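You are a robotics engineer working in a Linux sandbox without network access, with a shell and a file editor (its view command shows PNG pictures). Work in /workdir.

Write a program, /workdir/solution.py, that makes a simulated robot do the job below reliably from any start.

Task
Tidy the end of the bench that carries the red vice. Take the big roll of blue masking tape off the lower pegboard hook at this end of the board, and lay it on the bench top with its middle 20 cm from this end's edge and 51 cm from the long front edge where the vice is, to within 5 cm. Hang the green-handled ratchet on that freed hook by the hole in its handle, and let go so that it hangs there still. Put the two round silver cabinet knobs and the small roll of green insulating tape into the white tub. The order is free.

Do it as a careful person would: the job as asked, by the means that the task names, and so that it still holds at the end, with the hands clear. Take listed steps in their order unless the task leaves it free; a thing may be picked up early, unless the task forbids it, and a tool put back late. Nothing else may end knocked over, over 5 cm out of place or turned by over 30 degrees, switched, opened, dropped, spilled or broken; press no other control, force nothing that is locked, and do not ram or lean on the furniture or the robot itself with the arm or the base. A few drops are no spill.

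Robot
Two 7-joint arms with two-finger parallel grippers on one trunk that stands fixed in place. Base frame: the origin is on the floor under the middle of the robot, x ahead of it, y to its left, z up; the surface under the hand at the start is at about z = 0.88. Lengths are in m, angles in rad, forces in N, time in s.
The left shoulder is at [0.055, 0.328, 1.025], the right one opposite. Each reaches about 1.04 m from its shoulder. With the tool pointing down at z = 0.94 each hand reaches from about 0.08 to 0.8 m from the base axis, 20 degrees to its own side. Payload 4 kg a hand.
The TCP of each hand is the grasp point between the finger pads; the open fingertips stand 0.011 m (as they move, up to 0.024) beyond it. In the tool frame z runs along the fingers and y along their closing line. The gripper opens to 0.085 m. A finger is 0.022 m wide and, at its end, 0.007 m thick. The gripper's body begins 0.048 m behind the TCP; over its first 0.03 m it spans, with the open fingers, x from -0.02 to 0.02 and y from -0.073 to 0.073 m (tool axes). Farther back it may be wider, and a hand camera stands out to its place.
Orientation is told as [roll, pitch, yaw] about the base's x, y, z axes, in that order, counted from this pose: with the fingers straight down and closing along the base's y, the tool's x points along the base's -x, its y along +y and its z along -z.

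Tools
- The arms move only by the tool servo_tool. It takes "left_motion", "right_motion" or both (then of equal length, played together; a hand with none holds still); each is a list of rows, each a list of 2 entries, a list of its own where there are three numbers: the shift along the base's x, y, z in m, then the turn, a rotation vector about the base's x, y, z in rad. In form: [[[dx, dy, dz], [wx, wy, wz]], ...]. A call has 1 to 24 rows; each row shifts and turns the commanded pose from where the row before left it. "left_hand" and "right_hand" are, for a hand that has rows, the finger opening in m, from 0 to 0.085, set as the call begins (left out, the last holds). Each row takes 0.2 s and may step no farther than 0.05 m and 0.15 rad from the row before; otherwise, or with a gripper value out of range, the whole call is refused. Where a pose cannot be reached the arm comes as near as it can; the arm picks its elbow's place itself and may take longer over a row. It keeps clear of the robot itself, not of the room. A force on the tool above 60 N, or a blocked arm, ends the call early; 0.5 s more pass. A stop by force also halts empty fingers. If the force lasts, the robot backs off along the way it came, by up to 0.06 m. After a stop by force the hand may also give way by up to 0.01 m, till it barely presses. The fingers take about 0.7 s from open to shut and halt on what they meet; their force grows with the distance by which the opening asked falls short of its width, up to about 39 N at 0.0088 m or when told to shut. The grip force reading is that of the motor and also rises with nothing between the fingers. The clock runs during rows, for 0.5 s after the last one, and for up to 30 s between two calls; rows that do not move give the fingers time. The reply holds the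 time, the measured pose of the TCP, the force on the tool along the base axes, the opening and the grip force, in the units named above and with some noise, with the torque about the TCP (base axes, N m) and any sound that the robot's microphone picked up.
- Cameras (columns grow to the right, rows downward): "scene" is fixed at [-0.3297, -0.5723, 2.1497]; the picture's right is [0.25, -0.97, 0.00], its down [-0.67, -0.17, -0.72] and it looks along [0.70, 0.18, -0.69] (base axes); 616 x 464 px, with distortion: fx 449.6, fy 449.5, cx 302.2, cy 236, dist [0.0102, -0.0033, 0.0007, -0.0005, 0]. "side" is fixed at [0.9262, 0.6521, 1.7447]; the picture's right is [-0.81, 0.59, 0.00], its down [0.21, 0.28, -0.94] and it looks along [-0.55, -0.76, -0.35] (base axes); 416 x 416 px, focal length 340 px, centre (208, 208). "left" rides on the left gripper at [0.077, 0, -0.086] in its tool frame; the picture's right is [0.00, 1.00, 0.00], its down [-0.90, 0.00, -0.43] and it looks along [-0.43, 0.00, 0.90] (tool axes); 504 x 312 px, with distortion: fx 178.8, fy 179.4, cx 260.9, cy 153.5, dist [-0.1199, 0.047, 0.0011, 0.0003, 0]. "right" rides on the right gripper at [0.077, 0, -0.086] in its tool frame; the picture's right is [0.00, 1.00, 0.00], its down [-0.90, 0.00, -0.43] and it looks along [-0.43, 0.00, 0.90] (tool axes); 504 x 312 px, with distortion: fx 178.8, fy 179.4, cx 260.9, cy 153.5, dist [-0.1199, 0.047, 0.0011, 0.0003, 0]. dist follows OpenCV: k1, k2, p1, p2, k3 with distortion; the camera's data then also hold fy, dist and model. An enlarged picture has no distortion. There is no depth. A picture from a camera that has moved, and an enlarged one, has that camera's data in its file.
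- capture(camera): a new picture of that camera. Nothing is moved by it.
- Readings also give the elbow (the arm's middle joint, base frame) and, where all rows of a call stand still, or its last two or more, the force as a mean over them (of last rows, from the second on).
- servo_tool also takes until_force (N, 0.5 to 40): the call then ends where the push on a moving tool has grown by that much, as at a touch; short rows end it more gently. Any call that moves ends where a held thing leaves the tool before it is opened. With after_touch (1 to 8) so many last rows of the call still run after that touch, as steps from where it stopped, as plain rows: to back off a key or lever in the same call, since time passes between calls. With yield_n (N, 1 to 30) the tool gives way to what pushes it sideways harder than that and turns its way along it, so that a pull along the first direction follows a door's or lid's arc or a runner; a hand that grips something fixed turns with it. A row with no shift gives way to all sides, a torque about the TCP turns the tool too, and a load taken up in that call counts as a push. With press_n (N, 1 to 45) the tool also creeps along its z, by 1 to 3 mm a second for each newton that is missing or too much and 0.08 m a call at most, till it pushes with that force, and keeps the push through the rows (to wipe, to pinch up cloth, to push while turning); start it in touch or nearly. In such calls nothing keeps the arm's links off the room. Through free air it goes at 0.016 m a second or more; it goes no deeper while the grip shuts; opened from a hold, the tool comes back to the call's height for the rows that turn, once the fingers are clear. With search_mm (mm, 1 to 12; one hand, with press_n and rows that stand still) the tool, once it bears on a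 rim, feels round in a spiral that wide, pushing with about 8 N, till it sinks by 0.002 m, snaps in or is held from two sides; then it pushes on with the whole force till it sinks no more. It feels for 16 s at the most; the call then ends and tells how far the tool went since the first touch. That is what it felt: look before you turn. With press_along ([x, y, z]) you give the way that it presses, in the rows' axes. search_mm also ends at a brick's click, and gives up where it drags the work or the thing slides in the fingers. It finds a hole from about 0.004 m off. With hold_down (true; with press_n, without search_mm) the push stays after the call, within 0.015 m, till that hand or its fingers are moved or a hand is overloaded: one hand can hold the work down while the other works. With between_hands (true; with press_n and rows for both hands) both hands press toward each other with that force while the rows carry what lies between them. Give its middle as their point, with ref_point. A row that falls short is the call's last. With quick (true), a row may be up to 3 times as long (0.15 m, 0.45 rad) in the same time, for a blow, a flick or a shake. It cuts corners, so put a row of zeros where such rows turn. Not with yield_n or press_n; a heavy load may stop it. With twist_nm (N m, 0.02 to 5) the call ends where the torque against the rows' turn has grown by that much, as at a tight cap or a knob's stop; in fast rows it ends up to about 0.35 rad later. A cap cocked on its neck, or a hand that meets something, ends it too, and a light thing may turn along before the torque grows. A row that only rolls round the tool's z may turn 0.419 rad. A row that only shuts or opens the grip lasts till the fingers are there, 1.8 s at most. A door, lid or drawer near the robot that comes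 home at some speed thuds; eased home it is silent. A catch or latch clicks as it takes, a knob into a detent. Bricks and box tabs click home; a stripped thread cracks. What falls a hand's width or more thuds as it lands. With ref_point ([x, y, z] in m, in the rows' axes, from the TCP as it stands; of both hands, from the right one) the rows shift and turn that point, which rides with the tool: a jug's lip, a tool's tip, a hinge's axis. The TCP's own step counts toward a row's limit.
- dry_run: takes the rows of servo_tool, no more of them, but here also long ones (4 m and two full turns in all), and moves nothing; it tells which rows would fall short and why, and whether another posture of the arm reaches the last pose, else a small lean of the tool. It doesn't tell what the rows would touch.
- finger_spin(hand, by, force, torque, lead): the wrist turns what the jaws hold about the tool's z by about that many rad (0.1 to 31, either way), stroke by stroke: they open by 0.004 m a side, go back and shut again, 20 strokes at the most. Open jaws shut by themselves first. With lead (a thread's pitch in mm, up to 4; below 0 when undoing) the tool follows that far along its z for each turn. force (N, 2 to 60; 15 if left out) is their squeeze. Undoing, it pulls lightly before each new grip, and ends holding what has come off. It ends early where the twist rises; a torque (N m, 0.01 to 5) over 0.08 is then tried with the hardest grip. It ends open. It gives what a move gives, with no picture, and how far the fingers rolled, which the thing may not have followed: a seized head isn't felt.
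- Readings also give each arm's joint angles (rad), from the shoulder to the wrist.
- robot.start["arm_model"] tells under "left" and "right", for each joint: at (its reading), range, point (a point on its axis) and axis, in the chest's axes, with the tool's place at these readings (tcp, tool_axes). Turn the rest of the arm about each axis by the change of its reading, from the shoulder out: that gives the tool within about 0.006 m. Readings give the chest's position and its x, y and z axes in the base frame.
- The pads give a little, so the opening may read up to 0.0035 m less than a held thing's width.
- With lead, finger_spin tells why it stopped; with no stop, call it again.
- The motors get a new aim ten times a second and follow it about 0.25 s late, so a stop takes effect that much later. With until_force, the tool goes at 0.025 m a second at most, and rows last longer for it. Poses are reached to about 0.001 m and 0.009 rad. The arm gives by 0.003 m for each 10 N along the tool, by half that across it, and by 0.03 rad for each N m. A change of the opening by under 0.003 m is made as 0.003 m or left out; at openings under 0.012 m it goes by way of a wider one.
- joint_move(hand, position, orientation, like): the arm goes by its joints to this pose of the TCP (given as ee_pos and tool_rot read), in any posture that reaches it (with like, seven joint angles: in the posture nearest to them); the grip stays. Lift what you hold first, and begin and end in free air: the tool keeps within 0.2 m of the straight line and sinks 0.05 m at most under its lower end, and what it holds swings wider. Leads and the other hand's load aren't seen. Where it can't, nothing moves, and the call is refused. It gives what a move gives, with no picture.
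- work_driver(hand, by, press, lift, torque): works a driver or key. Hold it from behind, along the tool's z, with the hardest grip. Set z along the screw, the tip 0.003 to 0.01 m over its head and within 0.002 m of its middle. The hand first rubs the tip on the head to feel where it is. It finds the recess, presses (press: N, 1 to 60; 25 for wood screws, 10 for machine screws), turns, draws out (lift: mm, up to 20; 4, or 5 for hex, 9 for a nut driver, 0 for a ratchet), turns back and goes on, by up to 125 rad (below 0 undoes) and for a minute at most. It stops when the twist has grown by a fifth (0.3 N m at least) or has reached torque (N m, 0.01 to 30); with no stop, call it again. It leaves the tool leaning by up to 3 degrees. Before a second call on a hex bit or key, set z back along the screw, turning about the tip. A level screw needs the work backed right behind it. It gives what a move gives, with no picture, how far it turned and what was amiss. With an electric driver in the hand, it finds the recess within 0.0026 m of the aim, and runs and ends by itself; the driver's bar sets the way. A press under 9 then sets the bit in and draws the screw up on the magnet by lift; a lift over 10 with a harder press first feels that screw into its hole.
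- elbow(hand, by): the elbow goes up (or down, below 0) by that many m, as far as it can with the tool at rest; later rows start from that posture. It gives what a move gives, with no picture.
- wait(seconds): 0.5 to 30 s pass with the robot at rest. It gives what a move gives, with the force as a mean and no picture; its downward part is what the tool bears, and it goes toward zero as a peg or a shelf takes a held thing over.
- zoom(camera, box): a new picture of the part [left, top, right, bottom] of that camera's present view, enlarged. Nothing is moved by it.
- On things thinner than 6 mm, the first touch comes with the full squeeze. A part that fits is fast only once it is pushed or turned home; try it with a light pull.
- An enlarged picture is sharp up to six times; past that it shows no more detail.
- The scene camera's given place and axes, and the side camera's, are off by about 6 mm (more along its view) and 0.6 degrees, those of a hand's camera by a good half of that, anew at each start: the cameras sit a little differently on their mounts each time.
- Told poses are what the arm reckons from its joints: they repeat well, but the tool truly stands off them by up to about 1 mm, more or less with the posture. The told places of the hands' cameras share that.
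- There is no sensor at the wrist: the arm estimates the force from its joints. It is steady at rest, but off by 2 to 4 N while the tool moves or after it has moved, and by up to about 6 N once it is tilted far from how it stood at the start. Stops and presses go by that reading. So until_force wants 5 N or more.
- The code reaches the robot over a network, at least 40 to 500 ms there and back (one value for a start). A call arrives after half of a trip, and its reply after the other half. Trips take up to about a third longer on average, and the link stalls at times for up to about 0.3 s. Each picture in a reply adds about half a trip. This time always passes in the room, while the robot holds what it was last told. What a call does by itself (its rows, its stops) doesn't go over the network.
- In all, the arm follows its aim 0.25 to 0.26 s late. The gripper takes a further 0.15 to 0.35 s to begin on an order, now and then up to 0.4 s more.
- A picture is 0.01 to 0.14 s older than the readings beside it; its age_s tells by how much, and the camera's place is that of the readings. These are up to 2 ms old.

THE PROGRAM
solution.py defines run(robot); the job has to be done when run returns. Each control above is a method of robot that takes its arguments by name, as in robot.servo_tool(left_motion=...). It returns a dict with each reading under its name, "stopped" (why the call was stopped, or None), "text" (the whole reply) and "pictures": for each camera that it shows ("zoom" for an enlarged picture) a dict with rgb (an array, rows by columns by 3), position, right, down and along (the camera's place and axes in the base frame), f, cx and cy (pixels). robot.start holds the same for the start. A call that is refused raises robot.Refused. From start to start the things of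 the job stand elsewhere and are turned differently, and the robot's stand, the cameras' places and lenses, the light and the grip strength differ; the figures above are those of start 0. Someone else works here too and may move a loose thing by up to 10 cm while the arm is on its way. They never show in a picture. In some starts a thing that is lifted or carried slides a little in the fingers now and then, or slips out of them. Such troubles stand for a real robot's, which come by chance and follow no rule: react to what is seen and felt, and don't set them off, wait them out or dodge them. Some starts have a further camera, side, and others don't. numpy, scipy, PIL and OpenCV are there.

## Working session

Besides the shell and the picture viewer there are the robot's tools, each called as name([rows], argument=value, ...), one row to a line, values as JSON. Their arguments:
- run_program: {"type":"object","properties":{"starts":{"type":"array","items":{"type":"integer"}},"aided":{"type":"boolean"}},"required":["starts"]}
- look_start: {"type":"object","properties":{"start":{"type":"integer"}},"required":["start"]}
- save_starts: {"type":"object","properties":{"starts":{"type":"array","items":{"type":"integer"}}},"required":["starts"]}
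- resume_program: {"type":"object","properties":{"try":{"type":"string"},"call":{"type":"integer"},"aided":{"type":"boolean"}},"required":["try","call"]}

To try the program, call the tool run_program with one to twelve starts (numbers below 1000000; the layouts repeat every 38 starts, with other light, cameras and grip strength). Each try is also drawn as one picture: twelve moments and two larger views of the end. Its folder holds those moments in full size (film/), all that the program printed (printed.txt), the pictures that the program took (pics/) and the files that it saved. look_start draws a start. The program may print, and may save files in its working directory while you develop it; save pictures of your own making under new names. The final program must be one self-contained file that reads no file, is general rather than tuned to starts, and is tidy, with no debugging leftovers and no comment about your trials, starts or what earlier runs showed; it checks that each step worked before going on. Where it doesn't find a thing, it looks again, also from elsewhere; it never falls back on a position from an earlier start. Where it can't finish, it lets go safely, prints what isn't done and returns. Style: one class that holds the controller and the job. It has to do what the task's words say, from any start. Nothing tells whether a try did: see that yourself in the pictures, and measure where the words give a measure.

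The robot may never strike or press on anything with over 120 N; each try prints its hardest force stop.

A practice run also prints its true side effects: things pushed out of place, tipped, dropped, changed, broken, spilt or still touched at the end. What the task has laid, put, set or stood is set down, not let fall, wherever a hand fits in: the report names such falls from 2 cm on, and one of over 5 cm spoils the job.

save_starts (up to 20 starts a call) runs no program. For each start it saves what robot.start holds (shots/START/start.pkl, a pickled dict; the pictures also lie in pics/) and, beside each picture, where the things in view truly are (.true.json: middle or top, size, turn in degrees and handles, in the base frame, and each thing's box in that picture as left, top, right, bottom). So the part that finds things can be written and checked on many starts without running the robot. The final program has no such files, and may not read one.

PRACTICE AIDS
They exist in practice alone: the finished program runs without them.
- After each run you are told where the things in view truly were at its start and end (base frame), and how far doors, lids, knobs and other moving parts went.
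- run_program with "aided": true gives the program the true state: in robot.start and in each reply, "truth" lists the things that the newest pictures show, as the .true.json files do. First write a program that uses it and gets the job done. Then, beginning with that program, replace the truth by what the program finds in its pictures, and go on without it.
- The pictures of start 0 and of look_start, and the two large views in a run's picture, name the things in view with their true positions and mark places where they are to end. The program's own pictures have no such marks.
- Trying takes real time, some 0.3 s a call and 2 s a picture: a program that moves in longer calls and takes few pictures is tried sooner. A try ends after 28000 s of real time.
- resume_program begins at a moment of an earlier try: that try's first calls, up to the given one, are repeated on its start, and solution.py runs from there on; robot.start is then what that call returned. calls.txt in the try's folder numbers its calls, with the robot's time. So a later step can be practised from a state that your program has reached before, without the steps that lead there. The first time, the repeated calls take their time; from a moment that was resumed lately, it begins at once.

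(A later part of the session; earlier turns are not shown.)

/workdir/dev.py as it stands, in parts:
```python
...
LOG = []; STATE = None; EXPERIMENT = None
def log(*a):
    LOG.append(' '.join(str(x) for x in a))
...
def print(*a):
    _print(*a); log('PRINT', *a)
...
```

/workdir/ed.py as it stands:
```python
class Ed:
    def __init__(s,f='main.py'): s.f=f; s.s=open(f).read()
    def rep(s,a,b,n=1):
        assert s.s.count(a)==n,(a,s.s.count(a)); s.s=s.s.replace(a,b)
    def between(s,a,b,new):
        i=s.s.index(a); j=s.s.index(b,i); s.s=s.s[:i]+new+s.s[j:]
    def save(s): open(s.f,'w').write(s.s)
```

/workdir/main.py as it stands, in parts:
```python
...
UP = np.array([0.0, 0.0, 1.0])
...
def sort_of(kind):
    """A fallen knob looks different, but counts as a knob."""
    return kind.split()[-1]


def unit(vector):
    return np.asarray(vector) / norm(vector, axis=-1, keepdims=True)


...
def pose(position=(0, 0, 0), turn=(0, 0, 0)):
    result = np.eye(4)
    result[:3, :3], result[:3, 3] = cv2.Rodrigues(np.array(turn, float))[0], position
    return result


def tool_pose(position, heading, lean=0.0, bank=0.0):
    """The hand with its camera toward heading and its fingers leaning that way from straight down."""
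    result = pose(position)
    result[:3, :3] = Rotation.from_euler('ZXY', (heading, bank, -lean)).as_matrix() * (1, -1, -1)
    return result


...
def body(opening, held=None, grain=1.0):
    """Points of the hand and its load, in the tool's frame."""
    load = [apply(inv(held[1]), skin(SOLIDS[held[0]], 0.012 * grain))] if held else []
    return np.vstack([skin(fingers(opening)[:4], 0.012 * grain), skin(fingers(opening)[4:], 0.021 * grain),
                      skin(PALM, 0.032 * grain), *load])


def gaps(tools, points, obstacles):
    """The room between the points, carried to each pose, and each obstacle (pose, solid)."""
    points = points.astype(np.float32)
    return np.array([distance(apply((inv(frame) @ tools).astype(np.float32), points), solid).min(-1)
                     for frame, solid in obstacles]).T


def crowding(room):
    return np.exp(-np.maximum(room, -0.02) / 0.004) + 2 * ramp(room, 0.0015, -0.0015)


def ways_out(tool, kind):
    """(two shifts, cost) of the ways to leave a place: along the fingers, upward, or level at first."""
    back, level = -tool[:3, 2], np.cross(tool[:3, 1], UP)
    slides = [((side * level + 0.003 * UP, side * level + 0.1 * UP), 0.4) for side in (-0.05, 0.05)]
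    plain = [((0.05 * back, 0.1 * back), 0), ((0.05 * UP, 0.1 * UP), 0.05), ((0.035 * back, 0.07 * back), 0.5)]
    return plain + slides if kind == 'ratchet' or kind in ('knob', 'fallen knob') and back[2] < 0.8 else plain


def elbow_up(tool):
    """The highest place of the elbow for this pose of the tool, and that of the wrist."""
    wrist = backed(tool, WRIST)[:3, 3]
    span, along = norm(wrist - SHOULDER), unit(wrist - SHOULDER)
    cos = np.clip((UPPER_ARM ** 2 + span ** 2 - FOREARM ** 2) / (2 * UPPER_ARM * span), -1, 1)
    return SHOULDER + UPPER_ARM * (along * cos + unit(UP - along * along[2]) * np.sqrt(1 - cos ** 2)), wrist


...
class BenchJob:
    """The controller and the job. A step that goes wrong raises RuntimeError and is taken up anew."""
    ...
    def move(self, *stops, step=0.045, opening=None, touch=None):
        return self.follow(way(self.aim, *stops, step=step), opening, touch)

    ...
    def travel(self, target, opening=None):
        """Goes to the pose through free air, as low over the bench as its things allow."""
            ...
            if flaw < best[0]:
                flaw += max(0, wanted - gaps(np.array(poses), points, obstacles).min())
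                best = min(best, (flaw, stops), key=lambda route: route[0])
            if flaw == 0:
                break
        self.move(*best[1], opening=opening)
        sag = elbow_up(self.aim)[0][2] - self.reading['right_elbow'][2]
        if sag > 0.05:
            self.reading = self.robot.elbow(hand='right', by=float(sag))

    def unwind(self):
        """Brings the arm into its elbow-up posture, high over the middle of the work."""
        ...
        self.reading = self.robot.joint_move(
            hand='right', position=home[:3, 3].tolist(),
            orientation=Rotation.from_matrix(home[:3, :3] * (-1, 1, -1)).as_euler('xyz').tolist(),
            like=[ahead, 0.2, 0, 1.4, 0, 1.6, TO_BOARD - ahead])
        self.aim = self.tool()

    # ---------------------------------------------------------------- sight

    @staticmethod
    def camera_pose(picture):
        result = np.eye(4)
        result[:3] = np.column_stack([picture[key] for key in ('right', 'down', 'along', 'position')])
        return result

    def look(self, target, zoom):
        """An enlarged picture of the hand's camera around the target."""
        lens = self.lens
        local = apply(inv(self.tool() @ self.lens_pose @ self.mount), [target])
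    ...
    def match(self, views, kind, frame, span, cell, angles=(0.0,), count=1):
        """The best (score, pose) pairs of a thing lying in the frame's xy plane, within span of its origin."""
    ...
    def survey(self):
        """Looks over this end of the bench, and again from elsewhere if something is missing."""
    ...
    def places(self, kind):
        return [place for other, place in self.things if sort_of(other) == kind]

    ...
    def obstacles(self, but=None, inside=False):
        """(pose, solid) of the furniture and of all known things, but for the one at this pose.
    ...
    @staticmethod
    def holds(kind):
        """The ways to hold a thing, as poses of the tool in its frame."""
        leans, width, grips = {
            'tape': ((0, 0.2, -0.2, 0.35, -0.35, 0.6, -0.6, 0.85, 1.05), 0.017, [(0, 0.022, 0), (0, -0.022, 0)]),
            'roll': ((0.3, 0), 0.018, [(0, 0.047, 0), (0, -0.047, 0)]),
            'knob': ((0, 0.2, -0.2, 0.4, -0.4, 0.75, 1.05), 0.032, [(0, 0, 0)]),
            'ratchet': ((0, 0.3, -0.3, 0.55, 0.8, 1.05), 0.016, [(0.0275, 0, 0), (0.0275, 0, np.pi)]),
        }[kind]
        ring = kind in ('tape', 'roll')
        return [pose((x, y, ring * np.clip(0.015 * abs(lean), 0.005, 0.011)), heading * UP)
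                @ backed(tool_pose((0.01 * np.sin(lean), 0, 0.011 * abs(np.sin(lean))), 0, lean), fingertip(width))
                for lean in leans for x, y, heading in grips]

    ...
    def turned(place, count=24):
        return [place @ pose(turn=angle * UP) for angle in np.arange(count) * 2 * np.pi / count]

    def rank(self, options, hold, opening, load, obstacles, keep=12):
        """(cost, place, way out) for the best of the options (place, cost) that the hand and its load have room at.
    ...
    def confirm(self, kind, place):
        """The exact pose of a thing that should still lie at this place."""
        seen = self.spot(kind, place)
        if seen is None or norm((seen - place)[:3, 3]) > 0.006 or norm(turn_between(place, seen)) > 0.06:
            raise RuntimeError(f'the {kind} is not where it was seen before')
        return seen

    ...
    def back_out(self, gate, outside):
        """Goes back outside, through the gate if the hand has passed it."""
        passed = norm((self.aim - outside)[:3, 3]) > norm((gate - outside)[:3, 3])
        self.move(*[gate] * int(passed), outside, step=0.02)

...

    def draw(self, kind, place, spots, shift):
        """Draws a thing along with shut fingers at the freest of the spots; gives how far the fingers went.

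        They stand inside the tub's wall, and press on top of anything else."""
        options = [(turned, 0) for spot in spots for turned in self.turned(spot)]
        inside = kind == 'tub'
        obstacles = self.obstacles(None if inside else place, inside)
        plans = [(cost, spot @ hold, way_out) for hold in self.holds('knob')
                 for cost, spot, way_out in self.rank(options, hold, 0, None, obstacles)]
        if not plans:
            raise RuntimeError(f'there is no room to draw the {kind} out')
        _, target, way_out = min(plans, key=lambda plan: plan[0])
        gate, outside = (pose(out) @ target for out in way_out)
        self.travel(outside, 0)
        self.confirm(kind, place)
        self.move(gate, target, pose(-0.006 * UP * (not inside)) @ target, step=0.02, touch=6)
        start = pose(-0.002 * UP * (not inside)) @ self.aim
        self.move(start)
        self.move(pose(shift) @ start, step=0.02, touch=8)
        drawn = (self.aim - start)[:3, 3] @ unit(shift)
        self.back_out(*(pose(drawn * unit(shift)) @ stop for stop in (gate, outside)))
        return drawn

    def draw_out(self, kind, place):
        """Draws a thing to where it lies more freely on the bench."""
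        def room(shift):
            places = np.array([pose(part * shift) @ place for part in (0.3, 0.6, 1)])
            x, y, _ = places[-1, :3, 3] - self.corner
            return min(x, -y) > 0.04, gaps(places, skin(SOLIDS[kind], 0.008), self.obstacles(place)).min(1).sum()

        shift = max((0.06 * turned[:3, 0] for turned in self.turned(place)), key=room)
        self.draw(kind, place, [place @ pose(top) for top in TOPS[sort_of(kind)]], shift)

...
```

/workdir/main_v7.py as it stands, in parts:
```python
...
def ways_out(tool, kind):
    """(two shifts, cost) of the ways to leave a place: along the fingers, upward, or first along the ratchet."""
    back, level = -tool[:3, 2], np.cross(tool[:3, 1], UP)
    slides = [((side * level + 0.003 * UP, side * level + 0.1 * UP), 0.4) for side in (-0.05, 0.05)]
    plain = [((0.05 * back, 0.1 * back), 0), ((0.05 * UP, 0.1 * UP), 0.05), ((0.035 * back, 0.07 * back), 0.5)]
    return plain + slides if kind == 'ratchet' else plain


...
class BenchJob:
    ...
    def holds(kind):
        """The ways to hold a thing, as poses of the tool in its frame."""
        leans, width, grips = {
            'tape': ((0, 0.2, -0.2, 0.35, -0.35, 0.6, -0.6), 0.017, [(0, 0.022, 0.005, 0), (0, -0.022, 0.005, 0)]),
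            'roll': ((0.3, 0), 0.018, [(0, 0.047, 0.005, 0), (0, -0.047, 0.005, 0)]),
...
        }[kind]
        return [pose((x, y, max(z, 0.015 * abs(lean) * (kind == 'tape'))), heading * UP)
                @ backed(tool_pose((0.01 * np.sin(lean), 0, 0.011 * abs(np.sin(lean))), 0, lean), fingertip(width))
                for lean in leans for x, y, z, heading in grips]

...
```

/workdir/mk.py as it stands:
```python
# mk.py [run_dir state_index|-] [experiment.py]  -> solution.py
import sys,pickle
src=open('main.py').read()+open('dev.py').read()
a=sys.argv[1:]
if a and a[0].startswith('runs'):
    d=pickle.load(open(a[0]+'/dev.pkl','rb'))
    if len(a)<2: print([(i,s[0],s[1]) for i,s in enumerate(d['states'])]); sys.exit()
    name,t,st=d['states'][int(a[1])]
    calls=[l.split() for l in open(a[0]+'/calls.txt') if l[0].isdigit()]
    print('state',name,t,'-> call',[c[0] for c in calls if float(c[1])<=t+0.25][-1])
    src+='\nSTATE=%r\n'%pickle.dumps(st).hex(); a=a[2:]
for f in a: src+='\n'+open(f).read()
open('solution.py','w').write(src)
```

```bash
cd /workdir
for s in 7 220; do echo == $s; grep -v "^SCORES" runs/068_start$s/log.txt | tail -22 | grep "mv\|SURVEY" | tail -3 | cut -c1-240; done; echo == 0; awk '/SURVEY/{n++} n>=1' runs/068_start0/log.txt | grep -v "hlb \[-90.0, 8\|SCORES\|hlb \[57\|1.17[0-9][0-9])" | cut -c1-230 | head -48
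```

```text
== 7
  mv t=30.4 (0.4605 -0.3349 1.1743) hlb [-90.0, 8.0, -0.0] err [0.5 1.  1.1] w 0.0851 F [1.3, 0.9, 0.5] q [0.5, 0.2, 0.5, 1.2, 0.0, 1.7, -1.5] el 1.43  
SURVEY corner (0.2010 -0.1110 0.8800) tub(0.4771 -0.1949 0.8800) yaw 86.2 ratchet(0.5821 -0.5750 0.8800) yaw 89.9 tape(0.6160 -0.2020 0.8800) yaw -90.0 knob(0.3840 -0.4050 0.8800) yaw -90.0 knob(0.3640 -0.5580 0.8800) yaw -90.0 tub: []
  mv t=49.8 (0.3163 -0.4727 0.9748) hlb [45.0, 61.0, -0.0] err [ 1.1  1.1 -0.5] w 0.0 F [0.5, 2.6, 4.2] q [1.0, -1.7, 1.0, 2.2, 0.8, 1.2, 0.6] el 0.96  
== 220
  mv t=33.5 (0.4618 -0.3350 1.1740) hlb [-90.0, 8.0, -0.0] err [1.8 1.  0.2] w 0.0852 F [0.0, -1.5, -0.8] q [0.5, 0.2, 0.5, 1.2, 0.0, 1.7, -1.5] el 1.43  
SURVEY corner (0.1990 -0.1110 0.8800) tub(0.6793 -0.2712 0.8800) yaw -24.7 ratchet(0.3576 -0.4778 0.8800) yaw 40.2 tape(0.5180 -0.2240 0.8800) yaw -90.0 knob(0.2600 -0.2600 0.8800) yaw -90.0 knob(0.5570 -0.4070 0.8800) yaw -90.0 tub: []
  mv t=54.2 (0.2367 -0.3529 0.9758) hlb [75.0, 60.0, 0.0] err [1.9 1.  0.5] w 0.0 F [0.7, -1.0, -0.2] q [1.4, -1.9, 0.7, 2.3, 0.6, 1.5, 0.5] el 0.89  
== 0
SURVEY corner (0.2010 -0.1110 0.8800) tub(0.5011 -0.3822 0.8800) yaw -84.3 ratchet(0.4703 -0.5199 0.8800) yaw 169.4 tape(0.3720 -0.3300 0.8800) yaw -90.0 knob(0.4490 -0.1970 0.8800) yaw -90.0 knob(0.2240 -0.3490 0.8800) yaw -90.0 
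  mv t=53.3 (0.4516 -0.2053 1.0251) hlb [105.0, 60.0, -0.0] err [-0.1  1.9 -0.4] w 0.0 F [-1.6, -0.3, -3.4] q [2.1, -1.3, 1.5, 1.7, 0.3, 1.2, 1.3] el 1.16  
SPOT knob view 10 score 0.00 (0.4740 -0.2270 0.8800) yaw -90.0 shift [ 25. -30.]
PRINT draw knob 1.05 the knob is not where it was seen before
  mv t=65.1 (0.4190 -0.3786 1.1599) hlb [-89.0, -0.0, 0.0] err [-1.   1.4 -0.1] w 0.0 F [1.5, 1.6, 0.4] q [0.9, 0.5, 1.8, 1.4, -0.5, 1.9, -0.7] el 1.38  
  mv t=88.2 (0.3001 -0.5321 1.1652) hlb [-90.0, 17.0, -0.0] err [ 0.3 -0.9 -0.1] w 0.0 F [2.8, 2.4, 2.7] q [0.2, -0.2, 0.5, 1.6, 0.4, 1.5, -1.2] el 1.44  
  mv t=90.3 (0.4462 -0.5237 1.1640) hlb [-90.0, 18.0, 3.0] err [ 1.   0.1 -0.3] w 0.0 F [1.3, 0.9, 0.3] q [0.2, 0.2, 0.6, 1.4, 0.2, 1.5, -1.2] el 1.44  
  mv t=92.3 (0.5767 -0.5059 1.1639) hlb [-90.0, 20.0, 8.0] err [ 0.6  0.3 -0.5] w 0.0 F [2.5, 2.7, 1.4] q [0.2, 0.4, 0.6, 1.0, 0.0, 1.5, -1.3] el 1.41  
SURVEY corner (0.2010 -0.1110 0.8800) tub(0.5011 -0.3823 0.8800) yaw -84.2 ratchet(0.4702 -0.5198 0.8800) yaw 169.5 tape(0.3722 -0.3309 0.8800) yaw -174.3 knob(0.4490 -0.1970 0.8800) yaw -174.3 knob(0.2241 -0.3481 0.8800) yaw -174
  mv t=113.9 (0.2503 -0.3836 1.0226) hlb [-54.0, -23.0, -0.0] err [ 0.7 -0.1  0.8] w 0.0 F [-0.4, 0.4, -1.2] q [0.1, 0.0, 0.7, 2.0, -0.2, 1.5, -0.3] el 1.45  
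SPOT knob view 21 score 0.68 (0.2241 -0.3481 0.8800) yaw -174.3 shift [0. 0.]
  mv t=119.2 (0.2281 -0.3520 0.9307) hlb [-54.0, -23.0, -0.0] err [ 1.2 -0.1  7. ] w 0.0 F [0.0, 1.3, 1.2] q [0.2, 0.1, 0.8, 2.3, -0.3, 1.2, -0.2] el 1.44 stopped in row 7 (right hand): the force on the tool changed by as much as 
  mv t=120.1 (0.2281 -0.3520 0.9307) hlb [-54.0, -23.0, -0.0] err [0. 0. 2.] w 0.0 F [-0.7, 1.5, 5.9] q [0.2, 0.1, 0.8, 2.3, -0.3, 1.2, -0.2] el 1.44  
  mv t=123.1 (0.2489 -0.4080 0.9288) hlb [-54.0, -23.0, -0.0] err [-0.4  0.1  0.1] w 0.0 F [-0.9, 1.7, 0.6] q [0.0, 0.3, 0.8, 2.2, -0.3, 1.2, -0.0] el 1.43  
  mv t=125.0 (0.2707 -0.4387 1.0225) hlb [-54.0, -23.0, -0.0] err [-0.1  1.   0.7] w 0.0 F [-0.7, 1.9, -2.5] q [0.0, 0.2, 0.8, 1.9, -0.2, 1.5, -0.1] el 1.44  
  mv t=128.5 (0.4187 -0.3793 1.1606) hlb [-90.0, -0.0, 0.0] err [-1.3  0.7  0.6] w 0.0 F [-0.2, 1.9, 0.8] q [0.4, 0.1, 0.6, 1.4, -0.1, 1.7, -1.3] el 1.44  
  mv t=149.0 (0.2998 -0.5313 1.1659) hlb [-90.0, 17.0, 0.0] err [-0.  -0.1  0.6] w 0.0 F [-0.3, 2.6, 0.2] q [0.2, -0.2, 0.6, 1.6, 0.4, 1.5, -1.2] el 1.44  
  mv t=151.8 (0.4452 -0.5238 1.1641) hlb [-90.0, 18.0, 3.0] err [-0.  -0.  -0.2] w 0.0 F [0.7, 2.8, 1.6] q [0.2, 0.2, 0.6, 1.4, 0.2, 1.5, -1.2] el 1.44  
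  mv t=153.7 (0.5760 -0.5064 1.1641) hlb [-90.0, 20.0, 9.0] err [-0.1 -0.2 -0.3] w 0.0 F [-0.8, 2.2, 1.3] q [0.2, 0.4, 0.6, 1.1, 0.1, 1.5, -1.3] el 1.41  
SURVEY corner (0.2010 -0.1110 0.8800) tub(0.5011 -0.3823 0.8800) yaw -84.1 ratchet(0.4702 -0.5198 0.8800) yaw 169.6 tape(0.3722 -0.3309 0.8800) yaw -174.2 knob(0.4490 -0.1970 0.8800) yaw -174.2 knob(0.2250 -0.3510 0.8800) yaw -174
PRINT draw knob 0.4 [ 224. -348.] [('knob', [449, -197]), ('knob', [225, -351])]
  mv t=175.4 (0.5054 -0.5653 1.0187) hlb [-70.0, -23.0, 0.0] err [ 0.9 -0.7 -0.1] w 0.0 F [-1.1, 1.6, -2.2] q [-0.4, 0.8, 0.5, 0.9, -0.5, 1.9, -0.4] el 1.33  
SPOT ratchet view 32 score 0.98 (0.4697 -0.5278 0.8800) yaw 174.2 shift [-0.5 -8. ]
  mv t=181.5 (0.4931 -0.5281 0.9263) hlb [-70.0, -23.0, 0.0] err [ 1.7 -0.2  5.6] w 0.0 F [-1.2, -1.2, 2.8] q [-0.3, 0.8, 0.5, 1.3, -0.5, 1.6, -0.4] el 1.33 stopped in row 7 (right hand): the force on the tool changed by as much a
  mv t=182.3 (0.4930 -0.5283 0.9261) hlb [-70.0, -23.0, 0.0] err [-0.1 -0.2  1.8] w 0.0 F [-1.4, -1.2, 6.0] q [-0.3, 0.8, 0.5, 1.3, -0.5, 1.6, -0.4] el 1.33  
  mv t=185.4 (0.4817 -0.5871 0.9239) hlb [-70.0, -23.0, 0.0] err [-0.5  0.  -0.4] w 0.0 F [0.9, 0.6, 0.6] q [-0.4, 0.8, 0.5, 1.2, -0.5, 1.6, -0.3] el 1.31  
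  mv t=187.3 (0.4931 -0.6238 1.0179) hlb [-71.0, -23.0, 0.0] err [-0.5 -0.2 -0.9] w 0.0 F [-0.1, 1.0, -2.1] q [-0.6, 0.8, 0.5, 0.8, -0.5, 2.0, -0.4] el 1.30  
  mv t=189.8 (0.4191 -0.3801 1.1601) hlb [-90.0, -0.0, 0.0] err [-0.9 -0.1  0.1] w 0.0 F [-0.5, 1.8, 0.8] q [0.2, 0.1, 0.4, 1.4, -0.0, 1.6, -1.4] el 1.44  
  mv t=208.7 (0.3003 -0.5312 1.1658) hlb [-90.0, 17.0, 0.0] err [ 0.5 -0.   0.5] w 0.0 F [2.2, 2.6, 0.3] q [0.1, -0.2, 0.5, 1.6, 0.3, 1.5, -1.2] el 1.44  
  mv t=211.6 (0.4455 -0.5244 1.1650) hlb [-90.0, 18.0, 3.0] err [ 0.3 -0.6  0.7] w 0.0 F [1.9, 2.1, 1.3] q [0.1, 0.2, 0.5, 1.4, 0.2, 1.5, -1.2] el 1.44  
  mv t=213.4 (0.5761 -0.5060 1.1641) hlb [-90.0, 20.0, 9.0] err [ 0.   0.2 -0.3] w 0.0 F [-0.1, 1.4, 1.8] q [0.1, 0.4, 0.5, 1.1, 0.1, 1.5, -1.3] el 1.41  
SURVEY corner (0.2010 -0.1110 0.8800) tub(0.5012 -0.3822 0.8800) yaw -84.1 ratchet(0.4695 -0.5198 0.8800) yaw 169.6 tape(0.3722 -0.3309 0.8800) yaw -174.1 knob(0.4490 -0.1970 0.8800) yaw -174.1 knob(0.2250 -0.3510 0.8800) yaw -174
PRINT draw ratchet 0.4 [ 470. -520.] [('ratchet', [469, -520])]
  mv t=239.7 (0.4758 -0.2702 1.0035) hlb [111.0, 43.0, 0.0] err [-0.4 -1.8  1.6] w 0.0 F [-1.7, 0.4, -1.5] q [0.0, 0.6, 0.5, 1.5, -0.7, 1.7, 2.5] el 1.37  
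SPOT knob view 43 score 0.87 (0.4480 -0.1971 0.8800) yaw -174.1 shift [-1.  -0.1]
  mv t=245.1 (0.4518 -0.2059 0.9292) hlb [111.0, 43.0, 0.0] err [-0.1 -1.2  6.5] w 0.0 F [-0.3, -0.9, -0.5] q [0.1, 0.6, 0.4, 1.7, -0.8, 1.5, 2.6] el 1.36 stopped in row 7 (right hand): the force on the tool changed by as much as 
  mv t=246.0 (0.4518 -0.2060 0.9292) hlb [111.0, 43.0, 0.0] err [ 0.  -0.1  2. ] w 0.0 F [-0.9, 0.4, 2.9] q [0.1, 0.6, 0.4, 1.7, -0.8, 1.5, 2.6] el 1.36  
  mv t=249.4 (0.5074 -0.2003 0.9298) hlb [111.0, 43.0, 0.0] err [-4.1 -0.5  2.6] w 0.0 F [-2.5, 0.8, -1.5] q [0.1, 0.7, 0.4, 1.5, -0.8, 1.5, 2.5] el 1.33 stopped in row 3 (right hand): the force on the tool changed by as much as w
  mv t=250.4 (0.5053 -0.2018 0.9324) hlb [111.0, 43.0, 1.0] err [-26.5  60.9 -69.5] w 0.0 F [-1.3, 2.4, -0.6] q [0.1, 0.7, 0.4, 1.5, -0.8, 1.6, 2.5] el 1.34 stopped in row 2 (right hand): the arm was blocked; the commanded pose is
PRINT draw knob 0.75 the arm was stopped: stopped in row 2 (right hand): the arm was blocked; the commanded pose is now the measured one
  mv t=258.7 (0.4189 -0.3783 1.1601) hlb [-90.0, 0.0, 0.0] err [-1.1  1.7  0.1] w 0.0 F [-0.5, 2.4, 0.4] q [0.4, 0.1, 0.6, 1.4, -0.1, 1.7, -1.4] el 1.44  
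  mv t=277.9 (0.2999 -0.5311 1.1659) hlb [-90.0, 17.0, -0.0] err [0.1 0.1 0.6] w 0.0 F [0.4, 1.4, -0.1] q [0.1, -0.1, 0.5, 1.6, 0.3, 1.5, -1.2] el 1.44  
  mv t=280.4 (0.4461 -0.5239 1.1640) hlb [-90.0, 18.0, 3.0] err [ 0.9 -0.1 -0.3] w 0.0 F [0.6, 0.9, 0.3] q [0.2, 0.2, 0.5, 1.4, 0.2, 1.5, -1.2] el 1.44  
  mv t=283.0 (0.5765 -0.5061 1.1639) hlb [-90.0, 19.0, 9.0] err [ 0.4  0.1 -0.5] w 0.0 F [1.2, 2.1, 0.6] q [0.1, 0.4, 0.5, 1.0, 0.1, 1.5, -1.3] el 1.41  
SURVEY corner (0.2010 -0.1110 0.8800) tub(0.5012 -0.3817 0.8800) yaw -84.0 ratchet(0.4695 -0.5198 0.8800) yaw 169.7 tape(0.3712 -0.3310 0.8800) yaw -174.1 knob(0.5031 -0.1920 0.8800) yaw -174.1 knob(0.2250 -0.3510 0.8800) yaw -174
STEP pick knob t 291.6
  mv t=305.6 (0.4981 -0.2307 1.0012) hlb [-99.0, 60.0, 0.0] err [1.2 0.3 0.7] w 0.0407 F [1.2, 5.0, 2.9] q [0.9, 0.9, 0.5, 1.2, 0.4, 1.8, -2.2] el 1.28  
SPOT knob view 54 score 0.54 (0.5029 -0.1930 0.8800) yaw -99.1 shift [-0.2 -1. ]
```

```bash
cd /workdir && cat > sag.py <<'E'
import glob,re,sys,numpy as np
from main import *
rows=[]
for d in sorted(glob.glob('runs/0[5-9]*_start*')):
    if int(d[5:8])<int(sys.argv[1]) or d[5:8] in('068',): continue
    try: L=open(d+'/log.txt').read().split('\n')
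    except: continue
    step=''
    for l in L:
        if l.startswith('STEP'): step=l[5:]
        m=re.match(r'  mv t=(\S+) \((.*?)\) hlb \[(.*?)\].* el (\S+)',l)
        if m:
            p=np.array(m[2].split(),float); a=np.radians([float(x) for x in m[3].split(',')])
            T=tool_pose(p,*a); rows.append((elbow_up(T)[0][2]-float(m[4]),float(m[4]),d[5:],step,p.round(2),np.degrees(a).round()))
rows.sort(key=lambda r:-r[0]); print(len(rows),np.percentile([r[0] for r in rows],[50,90,99,99.9]).round(2))
for r in rows[:22]: print('%.2f el %.2f'%r[:2],*r[2:])
print('lowest'); 
for r in sorted(rows,key=lambda r:r[1])[:6]: print('%.2f el %.2f'%r[:2],*r[2:])
E
python3 sag.py 53
```

```text
9060 [0.   0.01 0.04 0.1 ]
0.31 el 1.08 056_start130 pick knob t 67.7 [ 0.26 -0.67  1.03] [12. 67.  0.]
0.14 el 1.30 055_start122 pick knob t 31.0 [ 0.28 -0.71  1.05] [-23.  63.   0.]
0.13 el 1.26 054_start29 put  t 515.7 [ 0.51 -0.56  1.01] [90. -0. -0.]
0.13 el 1.30 064_start24 pick ratchet t 477.7 [ 0.47 -0.57  1.  ] [-25.  17.  -0.]
0.13 el 1.27 057_start207 put  t 314.8 [ 0.46 -0.42  0.99] [90. 32. -0.]
0.12 el 1.28 066_start17 put  t 190.3 [ 0.45 -0.42  0.99] [90. 32.  0.]
0.11 el 1.33 055_start122 pick knob t 31.0 [ 0.42 -0.38  1.16] [-90.  -0.   0.]
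0.11 el 1.29 066_start3 put  t 530.9 [ 0.52 -0.41  0.99] [-90.  31.  -0.]
0.11 el 1.25 056_start117 pick knob t 57.8 [ 0.63 -0.67  1.03] [12. 67. -0.]
0.10 el 1.34 056_start130 pick knob t 67.7 [ 0.42 -0.38  1.16] [-90.  -0.   0.]
0.10 el 1.34 056_start130 pick knob t 67.7 [ 0.24 -0.41  0.99] [-75. -34.   0.]
0.08 el 1.30 064_start24 put  t 500.4 [ 0.46 -0.57  1.  ] [90. 17. -0.]
0.08 el 1.36 056_start122 pick knob t 31.8 [ 0.42 -0.38  1.16] [-90.  -0.   0.]
0.08 el 1.29 055_start140 pick knob t 53.7 [ 0.37 -0.69  0.93] [-92.  63.  -0.]
0.08 el 1.29 055_start140 pick knob t 53.7 [ 0.37 -0.69  0.93] [-92.  63.  -0.]
0.08 el 1.36 054_start29 pick ratchet t 352.9 [ 0.41 -0.46  1.01] [-1. -0.  0.]
0.07 el 1.37 057_start207 pick ratchet t 220.9 [ 0.42 -0.38  1.16] [-90.  -0.   0.]
0.07 el 1.33 056_start122 pick knob t 31.8 [ 0.56 -0.74  1.03] [-57.  67.  -0.]
0.07 el 1.38 057_start207 pick ratchet t 220.9 [ 0.42 -0.43  0.98] [13. 46. -0.]
0.07 el 1.38 064_start207 pick ratchet t 165.7 [ 0.42 -0.43  0.98] [13. 46. -0.]
0.06 el 1.38 065_start224 put  t 219.1 [ 0.34 -0.64  1.  ] [-30.  20.  -0.]
0.06 el 1.36 054_start29 pick ratchet t 494.0 [ 0.41 -0.46  0.91] [-1. -0.  0.]
lowest
0.31 el 1.08 056_start130 pick knob t 67.7 [ 0.26 -0.67  1.03] [12. 67.  0.]
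0.01 el 1.22 063_start216 pick tape t 29.4 [ 0.71 -0.32  0.91] [-90.  34.  -0.]
0.01 el 1.22 063_start216 pick tape t 29.4 [ 0.71 -0.32  0.91] [-90.  34.  -0.]
-0.00 el 1.22 063_start216 pick tape t 29.4 [ 0.71 -0.28  0.97] [-90.  34.  -0.]
-0.00 el 1.22 063_start216 pick tape t 29.4 [ 0.71 -0.28  0.97] [-90.  34.  -0.]
0.05 el 1.24 056_start117 pick fallen knob t 273.0 [ 0.64 -0.66  0.91] [-74.  12.   0.]
```

```bash
cd /workdir && diff main_v7.py main.py | grep -n "leans\|'tape': ((\|'knob': ((\|'ratchet': ((\|ring" ; python3 - <<'E'
from ed import Ed
e=Ed('main.py')
e.rep("""    return plain + slides if kind == 'ratchet' or kind in ('knob', 'fallen knob') and back[2] < 0.8 else plain
""","""    return plain + slides if kind == 'ratchet' else plain
""")
e.rep("-0.6, 0.85, 1.05), 0.017","-0.6), 0.017")
e.rep("""            'knob': ((0, 0.2, -0.2, 0.4, -0.4, 0.75, 1.05), 0.032, [(0, 0, 0)]),
            'ratchet': ((0, 0.3, -0.3, 0.55, 0.8, 1.05), 0.016, [(0.0275, 0, 0), (0.0275, 0, np.pi)]),
""","""            'knob': ((0, 0.2, -0.2, 0.4, -0.4), 0.032, [(0, 0, 0)]),
            'ratchet': ((0, 0.3, -0.3, 0.55, 0.8), 0.016, [(0.0275, 0, 0), (0.0275, 0, np.pi)]),
            'fingertips': ((0, 0.2, -0.2, 0.4, -0.4, 0.75, 1.05), 0, [(0, 0, 0)]),
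""")
e.rep("by=float(sag))","by=float(min(sag, 0.4)))")
e.save()
E
grep -n "ring" main_v7.py | sed -n 1,30p | grep -v "bearing\|during"
```

```text
41:<             'tape': ((0, 0.2, -0.2, 0.35, -0.35, 0.6, -0.6), 0.017, [(0, 0.022, 0.005, 0), (0, -0.022, 0.005, 0)]),
43:<             'knob': ((0, 0.2, -0.2, 0.4, -0.4), 0.032, [(0, 0, 0, 0)]),
44:<             'ratchet': ((0, 0.3, -0.3, 0.55, 0.8), 0.016, [(0.0275, 0, 0, 0), (0.0275, 0, 0, np.pi)]),
46:>             'tape': ((0, 0.2, -0.2, 0.35, -0.35, 0.6, -0.6, 0.85, 1.05), 0.017, [(0, 0.022, 0), (0, -0.022, 0)]),
48:>             'knob': ((0, 0.2, -0.2, 0.4, -0.4, 0.75, 1.05), 0.032, [(0, 0, 0)]),
49:>             'ratchet': ((0, 0.3, -0.3, 0.55, 0.8, 1.05), 0.016, [(0.0275, 0, 0), (0.0275, 0, np.pi)]),
53:>         ring = kind in ('tape', 'roll')
54:>         return [pose((x, y, ring * np.clip(0.015 * abs(lean), 0.005, 0.011)), heading * UP)
56:<                 for lean in leans for x, y, z, heading in grips]
58:>                 for lean in leans for x, y, heading in grips]
430:        """Brings the arm into its elbow-up posture, high over the middle of the work."""
```

```bash
cd /workdir && python3 - <<'E'
from ed import Ed
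e=Ed('main.py'); v=open('main_v7.py').read()
i=v.index("    def holds(kind):"); j=v.index("    @staticmethod\n    def turned")
old=v[i:j]; print(old)
new=old.replace("""        }[kind]""","""            'fingertips': ((0, 0.2, -0.2, 0.4, -0.4, 0.75, 1.05), 0, [(0, 0, 0, 0)]),
        }[kind]""")
e.between("    def holds(kind):","    @staticmethod\n    def turned",new)
e.between("    def draw(self, kind, place, spots, shift):","    def draw_out(self, kind, place):",'''    def draw(self, kind, place, spots, shift):
        """Draws a thing along with shut fingers at the freest of the spots; gives how far the fingers went.

        They stand inside the tub's wall, and press on top of anything else."""
        inside, around, plans = kind == 'tub', self.obstacles(place), []
        options = [(turned, 0) for spot in spots for turned in self.turned(spot)]
        for hold in self.holds('fingertips'):
            for cost, spot, out in self.rank(options, hold, 0, None, self.obstacles(inside=True) if inside else around):
                tools = np.array([pose(stop) @ spot @ hold for stop in ((0, 0, 0), *out)])
                plans.append((cost + crowding(gaps(pose(shift) @ tools, body(0), around).min(0)).sum(), tools))
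        if not plans:
            raise RuntimeError(f'there is no room to draw the {kind} out')
        target, gate, outside = min(plans, key=lambda plan: plan[0])[1]
        self.travel(outside, 0)
        self.confirm(kind, place)
        self.move(gate, target, pose(-0.006 * UP * (not inside)) @ target, step=0.02, touch=6)
        start = pose(-0.004 * UP * (not inside)) @ self.aim
        self.move(start)
        self.move(pose(shift) @ start, step=0.02, touch=8 if inside else 20)
        drawn = (self.aim - start)[:3, 3] @ unit(shift)
        self.back_out(*(pose(drawn * unit(shift)) @ stop for stop in (gate, outside)))
        return drawn

''')
e.save()
E
cat > e_drag.py <<'E'
def EXPERIMENT(j):
    H=BenchJob.holds
    def lean(h): return abs(np.arccos(-h[2,2]))
    def only(l): j.holds=lambda k:[h for h in H(k) if abs(lean(h)-l)<0.06]
    def sv(): j.unwind(); j.survey()
    sv()
    for kind,i,l in (('knob',0,0),('knob',1,0.4),('ratchet',0,0),('knob',0,0.75),('tape',0,0.4),('tape',0,0.75)):
        try:
            only(l); k,p=[t for t in j.things if sort_of(t[0])==kind][i]; B=[q[:2,3].copy() for q in j.places(kind)]; n=len(LOG); j.draw_out(k,p)
            mv=[x for x in LOG[n:] if x.startswith('  mv')][-3:-1]; sv()
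            print(k,l,[kk for kk,_ in j.things if 'fall' in kk],'moved %.0f'%(1000*max(min(norm(q[:2,3]-b) for b in B) for q in j.places(kind))),mv[0].split('hlb ')[1].split(' err')[0],[m.split(' F ')[1].split(' q')[0] for m in mv])
        except RuntimeError as e: print('draw',kind,l,e); sv()
E
python3 mk.py e_drag.py
```

```text
    def holds(kind):
        """The ways to hold a thing, as poses of the tool in its frame."""
        leans, width, grips = {
            'tape': ((0, 0.2, -0.2, 0.35, -0.35, 0.6, -0.6), 0.017, [(0, 0.022, 0.005, 0), (0, -0.022, 0.005, 0)]),
            'roll': ((0.3, 0), 0.018, [(0, 0.047, 0.005, 0), (0, -0.047, 0.005, 0)]),
            'knob': ((0, 0.2, -0.2, 0.4, -0.4), 0.032, [(0, 0, 0, 0)]),
            'ratchet': ((0, 0.3, -0.3, 0.55, 0.8), 0.016, [(0.0275, 0, 0, 0), (0.0275, 0, 0, np.pi)]),
        }[kind]
        return [pose((x, y, max(z, 0.015 * abs(lean) * (kind == 'tape'))), heading * UP)
                @ backed(tool_pose((0.01 * np.sin(lean), 0, 0.011 * abs(np.sin(lean))), 0, lean), fingertip(width))
                for lean in leans for x, y, z, heading in grips]
```

run_program(starts=[0,7,220,10])

```text
start 0: the program ran to its end; ended at 400 s after 191 calls; force stops 0; side effects: none; picture: runs/069_start0/film.png
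truly, at the start (base frame, m): masking tape middle [0.402, -0.794, 1.591], turned -11.0 degrees; ratchet middle [0.469, -0.521, 0.896], turned 169.0 degrees; bottom right pegboard hook top [0.402, -0.761, 1.629], turned 180.0 degrees; insulating tape middle [0.371, -0.331, 0.889], turned -139.0 degrees; weighing tub inside top [0.5, -0.383, 0.883], turned -84.0 degrees; cabinet knob middle [0.448, -0.197, 0.892], turned 44.0 degrees; cabinet knob middle [0.223, -0.349, 0.892], turned 155.0 degrees; weighing tub middle [0.5, -0.383, 0.905], turned -84.0 degrees; vice jaw middle [0.34, -0.097, 0.958], slid to 0.0 (shut 0.0, open 0.064); vice screw handle middle [0.316, -0.007, 0.93], turned to 0.0 degrees (shut 0.0, open 3840.0); bench grinder wheels middle [0.77, -0.43, 1.005], turned to 0.0 degrees (shut 0.0, open 180.0)
truly, at the end (base frame, m): masking tape middle [0.402, -0.794, 1.591], turned -11.0 degrees; ratchet middle [0.469, -0.526, 0.896], turned 167.0 degrees; bottom right pegboard hook top [0.402, -0.761, 1.629], turned 180.0 degrees; insulating tape middle [0.339, -0.402, 0.889], turned -145.0 degrees; weighing tub inside top [0.5, -0.383, 0.883], turned -84.0 degrees; cabinet knob middle [0.476, -0.291, 0.892], turned 45.0 degrees; cabinet knob middle [0.223, -0.35, 0.892], turned 155.0 degrees; weighing tub middle [0.5, -0.383, 0.905], turned -84.0 degrees; vice jaw middle [0.34, -0.097, 0.958], slid to 0.0 (shut 0.0, open 0.064); bench grinder wheels middle [0.77, -0.43, 1.005], turned to 0.0 degrees (shut 0.0, open 180.0); vice screw handle middle [0.316, -0.007, 0.93], turned to 0.0 degrees (shut 0.0, open 3840.0); bench grinder switch middle [0.77, -0.355, 0.908], turned to -7.0 degrees (shut -7.0, open 7.0)
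truly, parts that move: vice jaw slides from 0 (shut) to 64 (open) mm: 0 at the start, 0 to 0 on the way, 0 at the end; vice screw handle turns from 0 (shut) to 3840 (open) degrees: 0 at the start, 0 to 0 on the way, 0 at the end; bench grinder wheels turns from 0 (shut) to 180 (open) degrees: 0 at the start, 0 to 0 on the way, 0 at the end; bench grinder switch turns from -7 (shut) to 7 (open) degrees: -7 at the start, -7 to -7 on the way, -7 at the end
knob 0 [] moved 59 [-60.0, 0.0, 0.0] ['[-1.6, 0.5, 8.7]', '[-3.0, 0.9, 8.4]']
knob 0.4 [] moved 2 [-55.0, -23.0, 0.0] ['[-0.3, 2.1, 11.9]', '[-0.4, 1.0, -1.0]']
ratchet 0 [] moved 5 [-71.0, 0.0, 0.0] ['[-0.9, 0.9, 8.3]', '[-0.4, 2.0, -0.1]']
knob 0.75 [] moved 99 [-84.0, 43.0, 0.0] ['[2.8, 1.9, 2.2]', '[0.2, 1.5, 1.5]']
tape 0.4 [] moved 15 [-54.0, -23.0, 0.0] ['[-2.1, 2.7, 10.5]', '[1.4, 1.5, 0.2]']
tape 0.75 [] moved 63 [36.0, 43.0, -0.0] ['[1.1, 0.5, 12.4]', '[1.8, 3.2, 11.1]']

start 7: the program ran to its end; ended at 369 s after 185 calls; force stops 0; side effects: none; picture: runs/069_start7/film.png
truly, at the start (base frame, m): masking tape middle [0.402, -0.794, 1.591], turned -11.0 degrees; ratchet middle [0.583, -0.575, 0.896], turned 91.0 degrees; bottom right pegboard hook top [0.402, -0.761, 1.629], turned 180.0 degrees; insulating tape middle [0.616, -0.202, 0.889], turned -65.0 degrees; weighing tub inside top [0.477, -0.194, 0.883], turned -93.0 degrees; cabinet knob middle [0.364, -0.557, 0.892], turned -2.0 degrees; cabinet knob middle [0.383, -0.405, 0.892], turned -102.0 degrees; weighing tub middle [0.477, -0.194, 0.905], turned -93.0 degrees; vice jaw middle [0.34, -0.097, 0.958], slid to 0.0 (shut 0.0, open 0.064); vice screw handle middle [0.316, -0.007, 0.93], turned to 0.0 degrees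 (shut 0.0, open 3840.0); bench grinder wheels middle [0.77, -0.43, 1.005], turned to 0.0 degrees (shut 0.0, open 180.0)
truly, at the end (base frame, m): masking tape middle [0.402, -0.794, 1.591], turned -11.0 degrees; ratchet middle [0.583, -0.575, 0.896], turned 91.0 degrees; bottom right pegboard hook top [0.402, -0.761, 1.629], turned 180.0 degrees; insulating tape middle [0.724, -0.162, 0.889], turned -65.0 degrees; weighing tub inside top [0.477, -0.194, 0.883], turned -93.0 degrees; cabinet knob middle [0.289, -0.609, 0.892], turned -3.0 degrees; cabinet knob middle [0.383, -0.405, 0.892], turned -102.0 degrees; weighing tub middle [0.477, -0.194, 0.905], turned -93.0 degrees; vice jaw middle [0.34, -0.097, 0.958], slid to 0.0 (shut 0.0, open 0.064); bench grinder wheels middle [0.77, -0.43, 1.005], turned to 0.0 degrees (shut 0.0, open 180.0); vice screw handle middle [0.316, -0.007, 0.93], turned to 0.0 degrees (shut 0.0, open 3840.0); bench grinder switch middle [0.77, -0.355, 0.908], turned to -7.0 degrees (shut -7.0, open 7.0)
truly, parts that move: vice jaw slides from 0 (shut) to 64 (open) mm: 0 at the start, 0 to 0 on the way, 0 at the end; vice screw handle turns from 0 (shut) to 3840 (open) degrees: 0 at the start, 0 to 0 on the way, 0 at the end; bench grinder wheels turns from 0 (shut) to 180 (open) degrees: 0 at the start, 0 to 0 on the way, 0 at the end; bench grinder switch turns from -7 (shut) to 7 (open) degrees: -7 at the start, -7 to -7 on the way, -7 at the end
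knob 0 [] moved 59 [-75.0, 0.0, 0.0] ['[0.1, 2.6, 9.5]', '[1.1, 3.1, 7.8]']
knob 0.4 [] moved 0 [-64.0, -23.0, 0.0] ['[-0.8, 1.9, 11.4]', '[-0.6, 3.8, 1.4]']
draw ratchet 0 the ratchet is not where it was seen before
knob 0.75 [] moved 61 [-93.0, 43.0, -0.0] ['[-1.1, 0.6, 12.5]', '[6.9, -0.8, 10.7]']
tape 0.4 [] moved 59 [-33.0, 23.0, 0.0] ['[-2.0, -0.4, 7.3]', '[-1.6, 1.0, 5.5]']
tape 0.75 [] moved 58 [-34.0, 44.0, 0.0] ['[-0.6, 0.0, 8.2]', '[-2.7, 0.2, 5.2]']

start 220: the program ran to its end; ended at 403 s after 189 calls; force stops 0; side effects: none; picture: runs/069_start220/film.png
truly, at the start (base frame, m): masking tape middle [0.402, -0.794, 1.591], turned -11.0 degrees; ratchet middle [0.359, -0.478, 0.896], turned 40.0 degrees; bottom right pegboard hook top [0.402, -0.761, 1.629], turned 180.0 degrees; insulating tape middle [0.519, -0.224, 0.889], turned 87.0 degrees; weighing tub inside top [0.68, -0.271, 0.883], turned -25.0 degrees; cabinet knob middle [0.558, -0.407, 0.892], turned 66.0 degrees; cabinet knob middle [0.261, -0.26, 0.892], turned -169.0 degrees; vice jaw middle [0.34, -0.097, 0.958], slid to 0.0 (shut 0.0, open 0.064); vice screw handle middle [0.316, -0.007, 0.93], turned to 0.0 degrees (shut 0.0, open 3840.0); weighing tub middle [0.68, -0.271, 0.905], turned -25.0 degrees; bench grinder wheels middle [0.77, -0.43, 1.005], turned to 0.0 degrees (shut 0.0, open 180.0)
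truly, at the end (base frame, m): masking tape middle [0.402, -0.794, 1.591], turned -11.0 degrees; ratchet middle [0.314, -0.517, 0.896], turned 38.0 degrees; bottom right pegboard hook top [0.402, -0.761, 1.629], turned 180.0 degrees; insulating tape middle [0.516, -0.222, 0.889], turned 87.0 degrees; weighing tub inside top [0.68, -0.271, 0.883], turned -25.0 degrees; cabinet knob middle [0.497, -0.395, 0.892], turned 66.0 degrees; cabinet knob middle [0.245, -0.319, 0.892], turned -172.0 degrees; vice jaw middle [0.34, -0.097, 0.958], slid to 0.0 (shut 0.0, open 0.064); weighing tub middle [0.68, -0.271, 0.905], turned -25.0 degrees; bench grinder wheels middle [0.77, -0.43, 1.005], turned to 0.0 degrees (shut 0.0, open 180.0); vice screw handle middle [0.316, -0.007, 0.93], turned to 0.0 degrees (shut 0.0, open 3840.0); bench grinder switch middle [0.77, -0.355, 0.908], turned to -7.0 degrees (shut -7.0, open 7.0)
truly, parts that move: vice jaw slides from 0 (shut) to 64 (open) mm: 0 at the start, 0 to 0 on the way, 0 at the end; vice screw handle turns from 0 (shut) to 3840 (open) degrees: 0 at the start, 0 to 0 on the way, 0 at the end; bench grinder wheels turns from 0 (shut) to 180 (open) degrees: 0 at the start, 0 to 0 on the way, 0 at the end; bench grinder switch turns from -7 (shut) to 7 (open) degrees: -7 at the start, -7 to -7 on the way, -7 at the end
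knob 0 [] moved 61 [15.0, 0.0, 0.0] ['[-1.5, -3.3, 12.3]', '[1.0, 1.7, 11.5]']
knob 0.4 [] moved 2 [-55.0, -23.0, 0.0] ['[0.4, -0.9, 12.9]', '[0.3, -1.6, -1.3]']
ratchet 0 [] moved 60 [-80.0, 0.0, 0.0] ['[-1.4, -0.2, 10.0]', '[4.0, 3.7, 10.8]']
knob 0.75 [] moved 61 [-40.0, 43.0, 0.0] ['[-1.5, 1.6, 9.5]', '[0.2, 1.7, 10.1]']
tape 0.4 [] moved 61 [-39.0, 23.0, 0.0] ['[-2.3, -0.9, 9.0]', '[-0.1, 0.1, 7.9]']
tape 0.75 [] moved 59 [-69.0, 43.0, 0.0] ['[-1.0, 2.6, 10.3]', '[-0.7, 5.6, 9.3]']

start 10: the program ran to its end; ended at 447 s after 191 calls; force stops 0; side effects: none; picture: runs/069_start10/film.png
truly, at the start (base frame, m): masking tape middle [0.352, -0.844, 1.591], turned -11.0 degrees; ratchet middle [0.279, -0.569, 0.896], turned -12.0 degrees; bottom right pegboard hook top [0.352, -0.811, 1.629], turned 180.0 degrees; insulating tape middle [0.497, -0.278, 0.889], turned -83.0 degrees; weighing tub inside top [0.41, -0.437, 0.883], turned 94.0 degrees; cabinet knob middle [0.533, -0.54, 0.892], turned -73.0 degrees; cabinet knob middle [0.309, -0.374, 0.892], turned -41.0 degrees; weighing tub middle [0.41, -0.437, 0.905], turned 94.0 degrees; vice jaw middle [0.29, -0.147, 0.958], slid to 0.0 (shut 0.0, open 0.064); vice screw handle middle [0.266, -0.057, 0.93], turned to 0.0 degrees (shut 0.0, open 3840.0); bench grinder wheels middle [0.72, -0.48, 1.005], turned to 0.0 degrees (shut 0.0, open 180.0); bench grinder switch middle [0.72, -0.405, 0.908], turned to -7.0 degrees (shut -7.0, open 7.0)
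truly, at the end (base frame, m): masking tape middle [0.352, -0.844, 1.591], turned -11.0 degrees; ratchet middle [0.279, -0.569, 0.896], turned -12.0 degrees; bottom right pegboard hook top [0.352, -0.811, 1.629], turned 180.0 degrees; insulating tape middle [0.576, -0.201, 0.889], turned -83.0 degrees; weighing tub inside top [0.41, -0.437, 0.883], turned 94.0 degrees; cabinet knob middle [0.528, -0.549, 0.892], turned -73.0 degrees; cabinet knob middle [0.249, -0.446, 0.892], turned -32.0 degrees; weighing tub middle [0.41, -0.437, 0.905], turned 94.0 degrees; vice jaw middle [0.29, -0.147, 0.958], slid to 0.0 (shut 0.0, open 0.064); bench grinder wheels middle [0.72, -0.48, 1.005], turned to 0.0 degrees (shut 0.0, open 180.0); bench grinder switch middle [0.72, -0.405, 0.908], turned to -7.0 degrees (shut -7.0, open 7.0); vice screw handle middle [0.266, -0.057, 0.93], turned to 0.0 degrees (shut 0.0, open 3840.0)
truly, parts that move: vice jaw slides from 0 (shut) to 64 (open) mm: 0 at the start, 0 to 0 on the way, 0 at the end; vice screw handle turns from 0 (shut) to 3840 (open) degrees: 0 at the start, 0 to 0 on the way, 0 at the end; bench grinder wheels turns from 0 (shut) to 180 (open) degrees: 0 at the start, 0 to 0 on the way, 0 at the end; bench grinder switch turns from -7 (shut) to 7 (open) degrees: -7 at the start, -7 to -7 on the way, -7 at the end
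knob 0 [] moved 67 [-90.0, -0.0, 0.0] ['[0.6, -0.8, 0.4]', '[0.3, -0.3, 1.1]']
knob 0.4 [] moved 11 [-161.0, -23.0, -0.0] ['[-3.0, -0.5, 7.7]', '[-1.0, -1.6, 2.5]']
ratchet 0 [] moved 0 [-88.0, -0.0, 0.0] ['[-1.5, 1.3, 9.8]', '[0.4, -0.8, 1.0]']
knob 0.75 [] moved 62 [34.0, 43.0, 0.0] ['[-2.5, -1.4, 15.0]', '[-1.8, -2.4, 16.1]']
tape 0.4 [] moved 60 [-41.0, 23.0, 0.0] ['[-1.8, -1.9, 8.9]', '[-1.7, -1.9, 9.0]']
tape 0.75 [] moved 58 [-40.0, 43.0, -0.0] ['[-3.0, -1.2, 8.3]', '[-3.6, -1.1, 7.8]']
```

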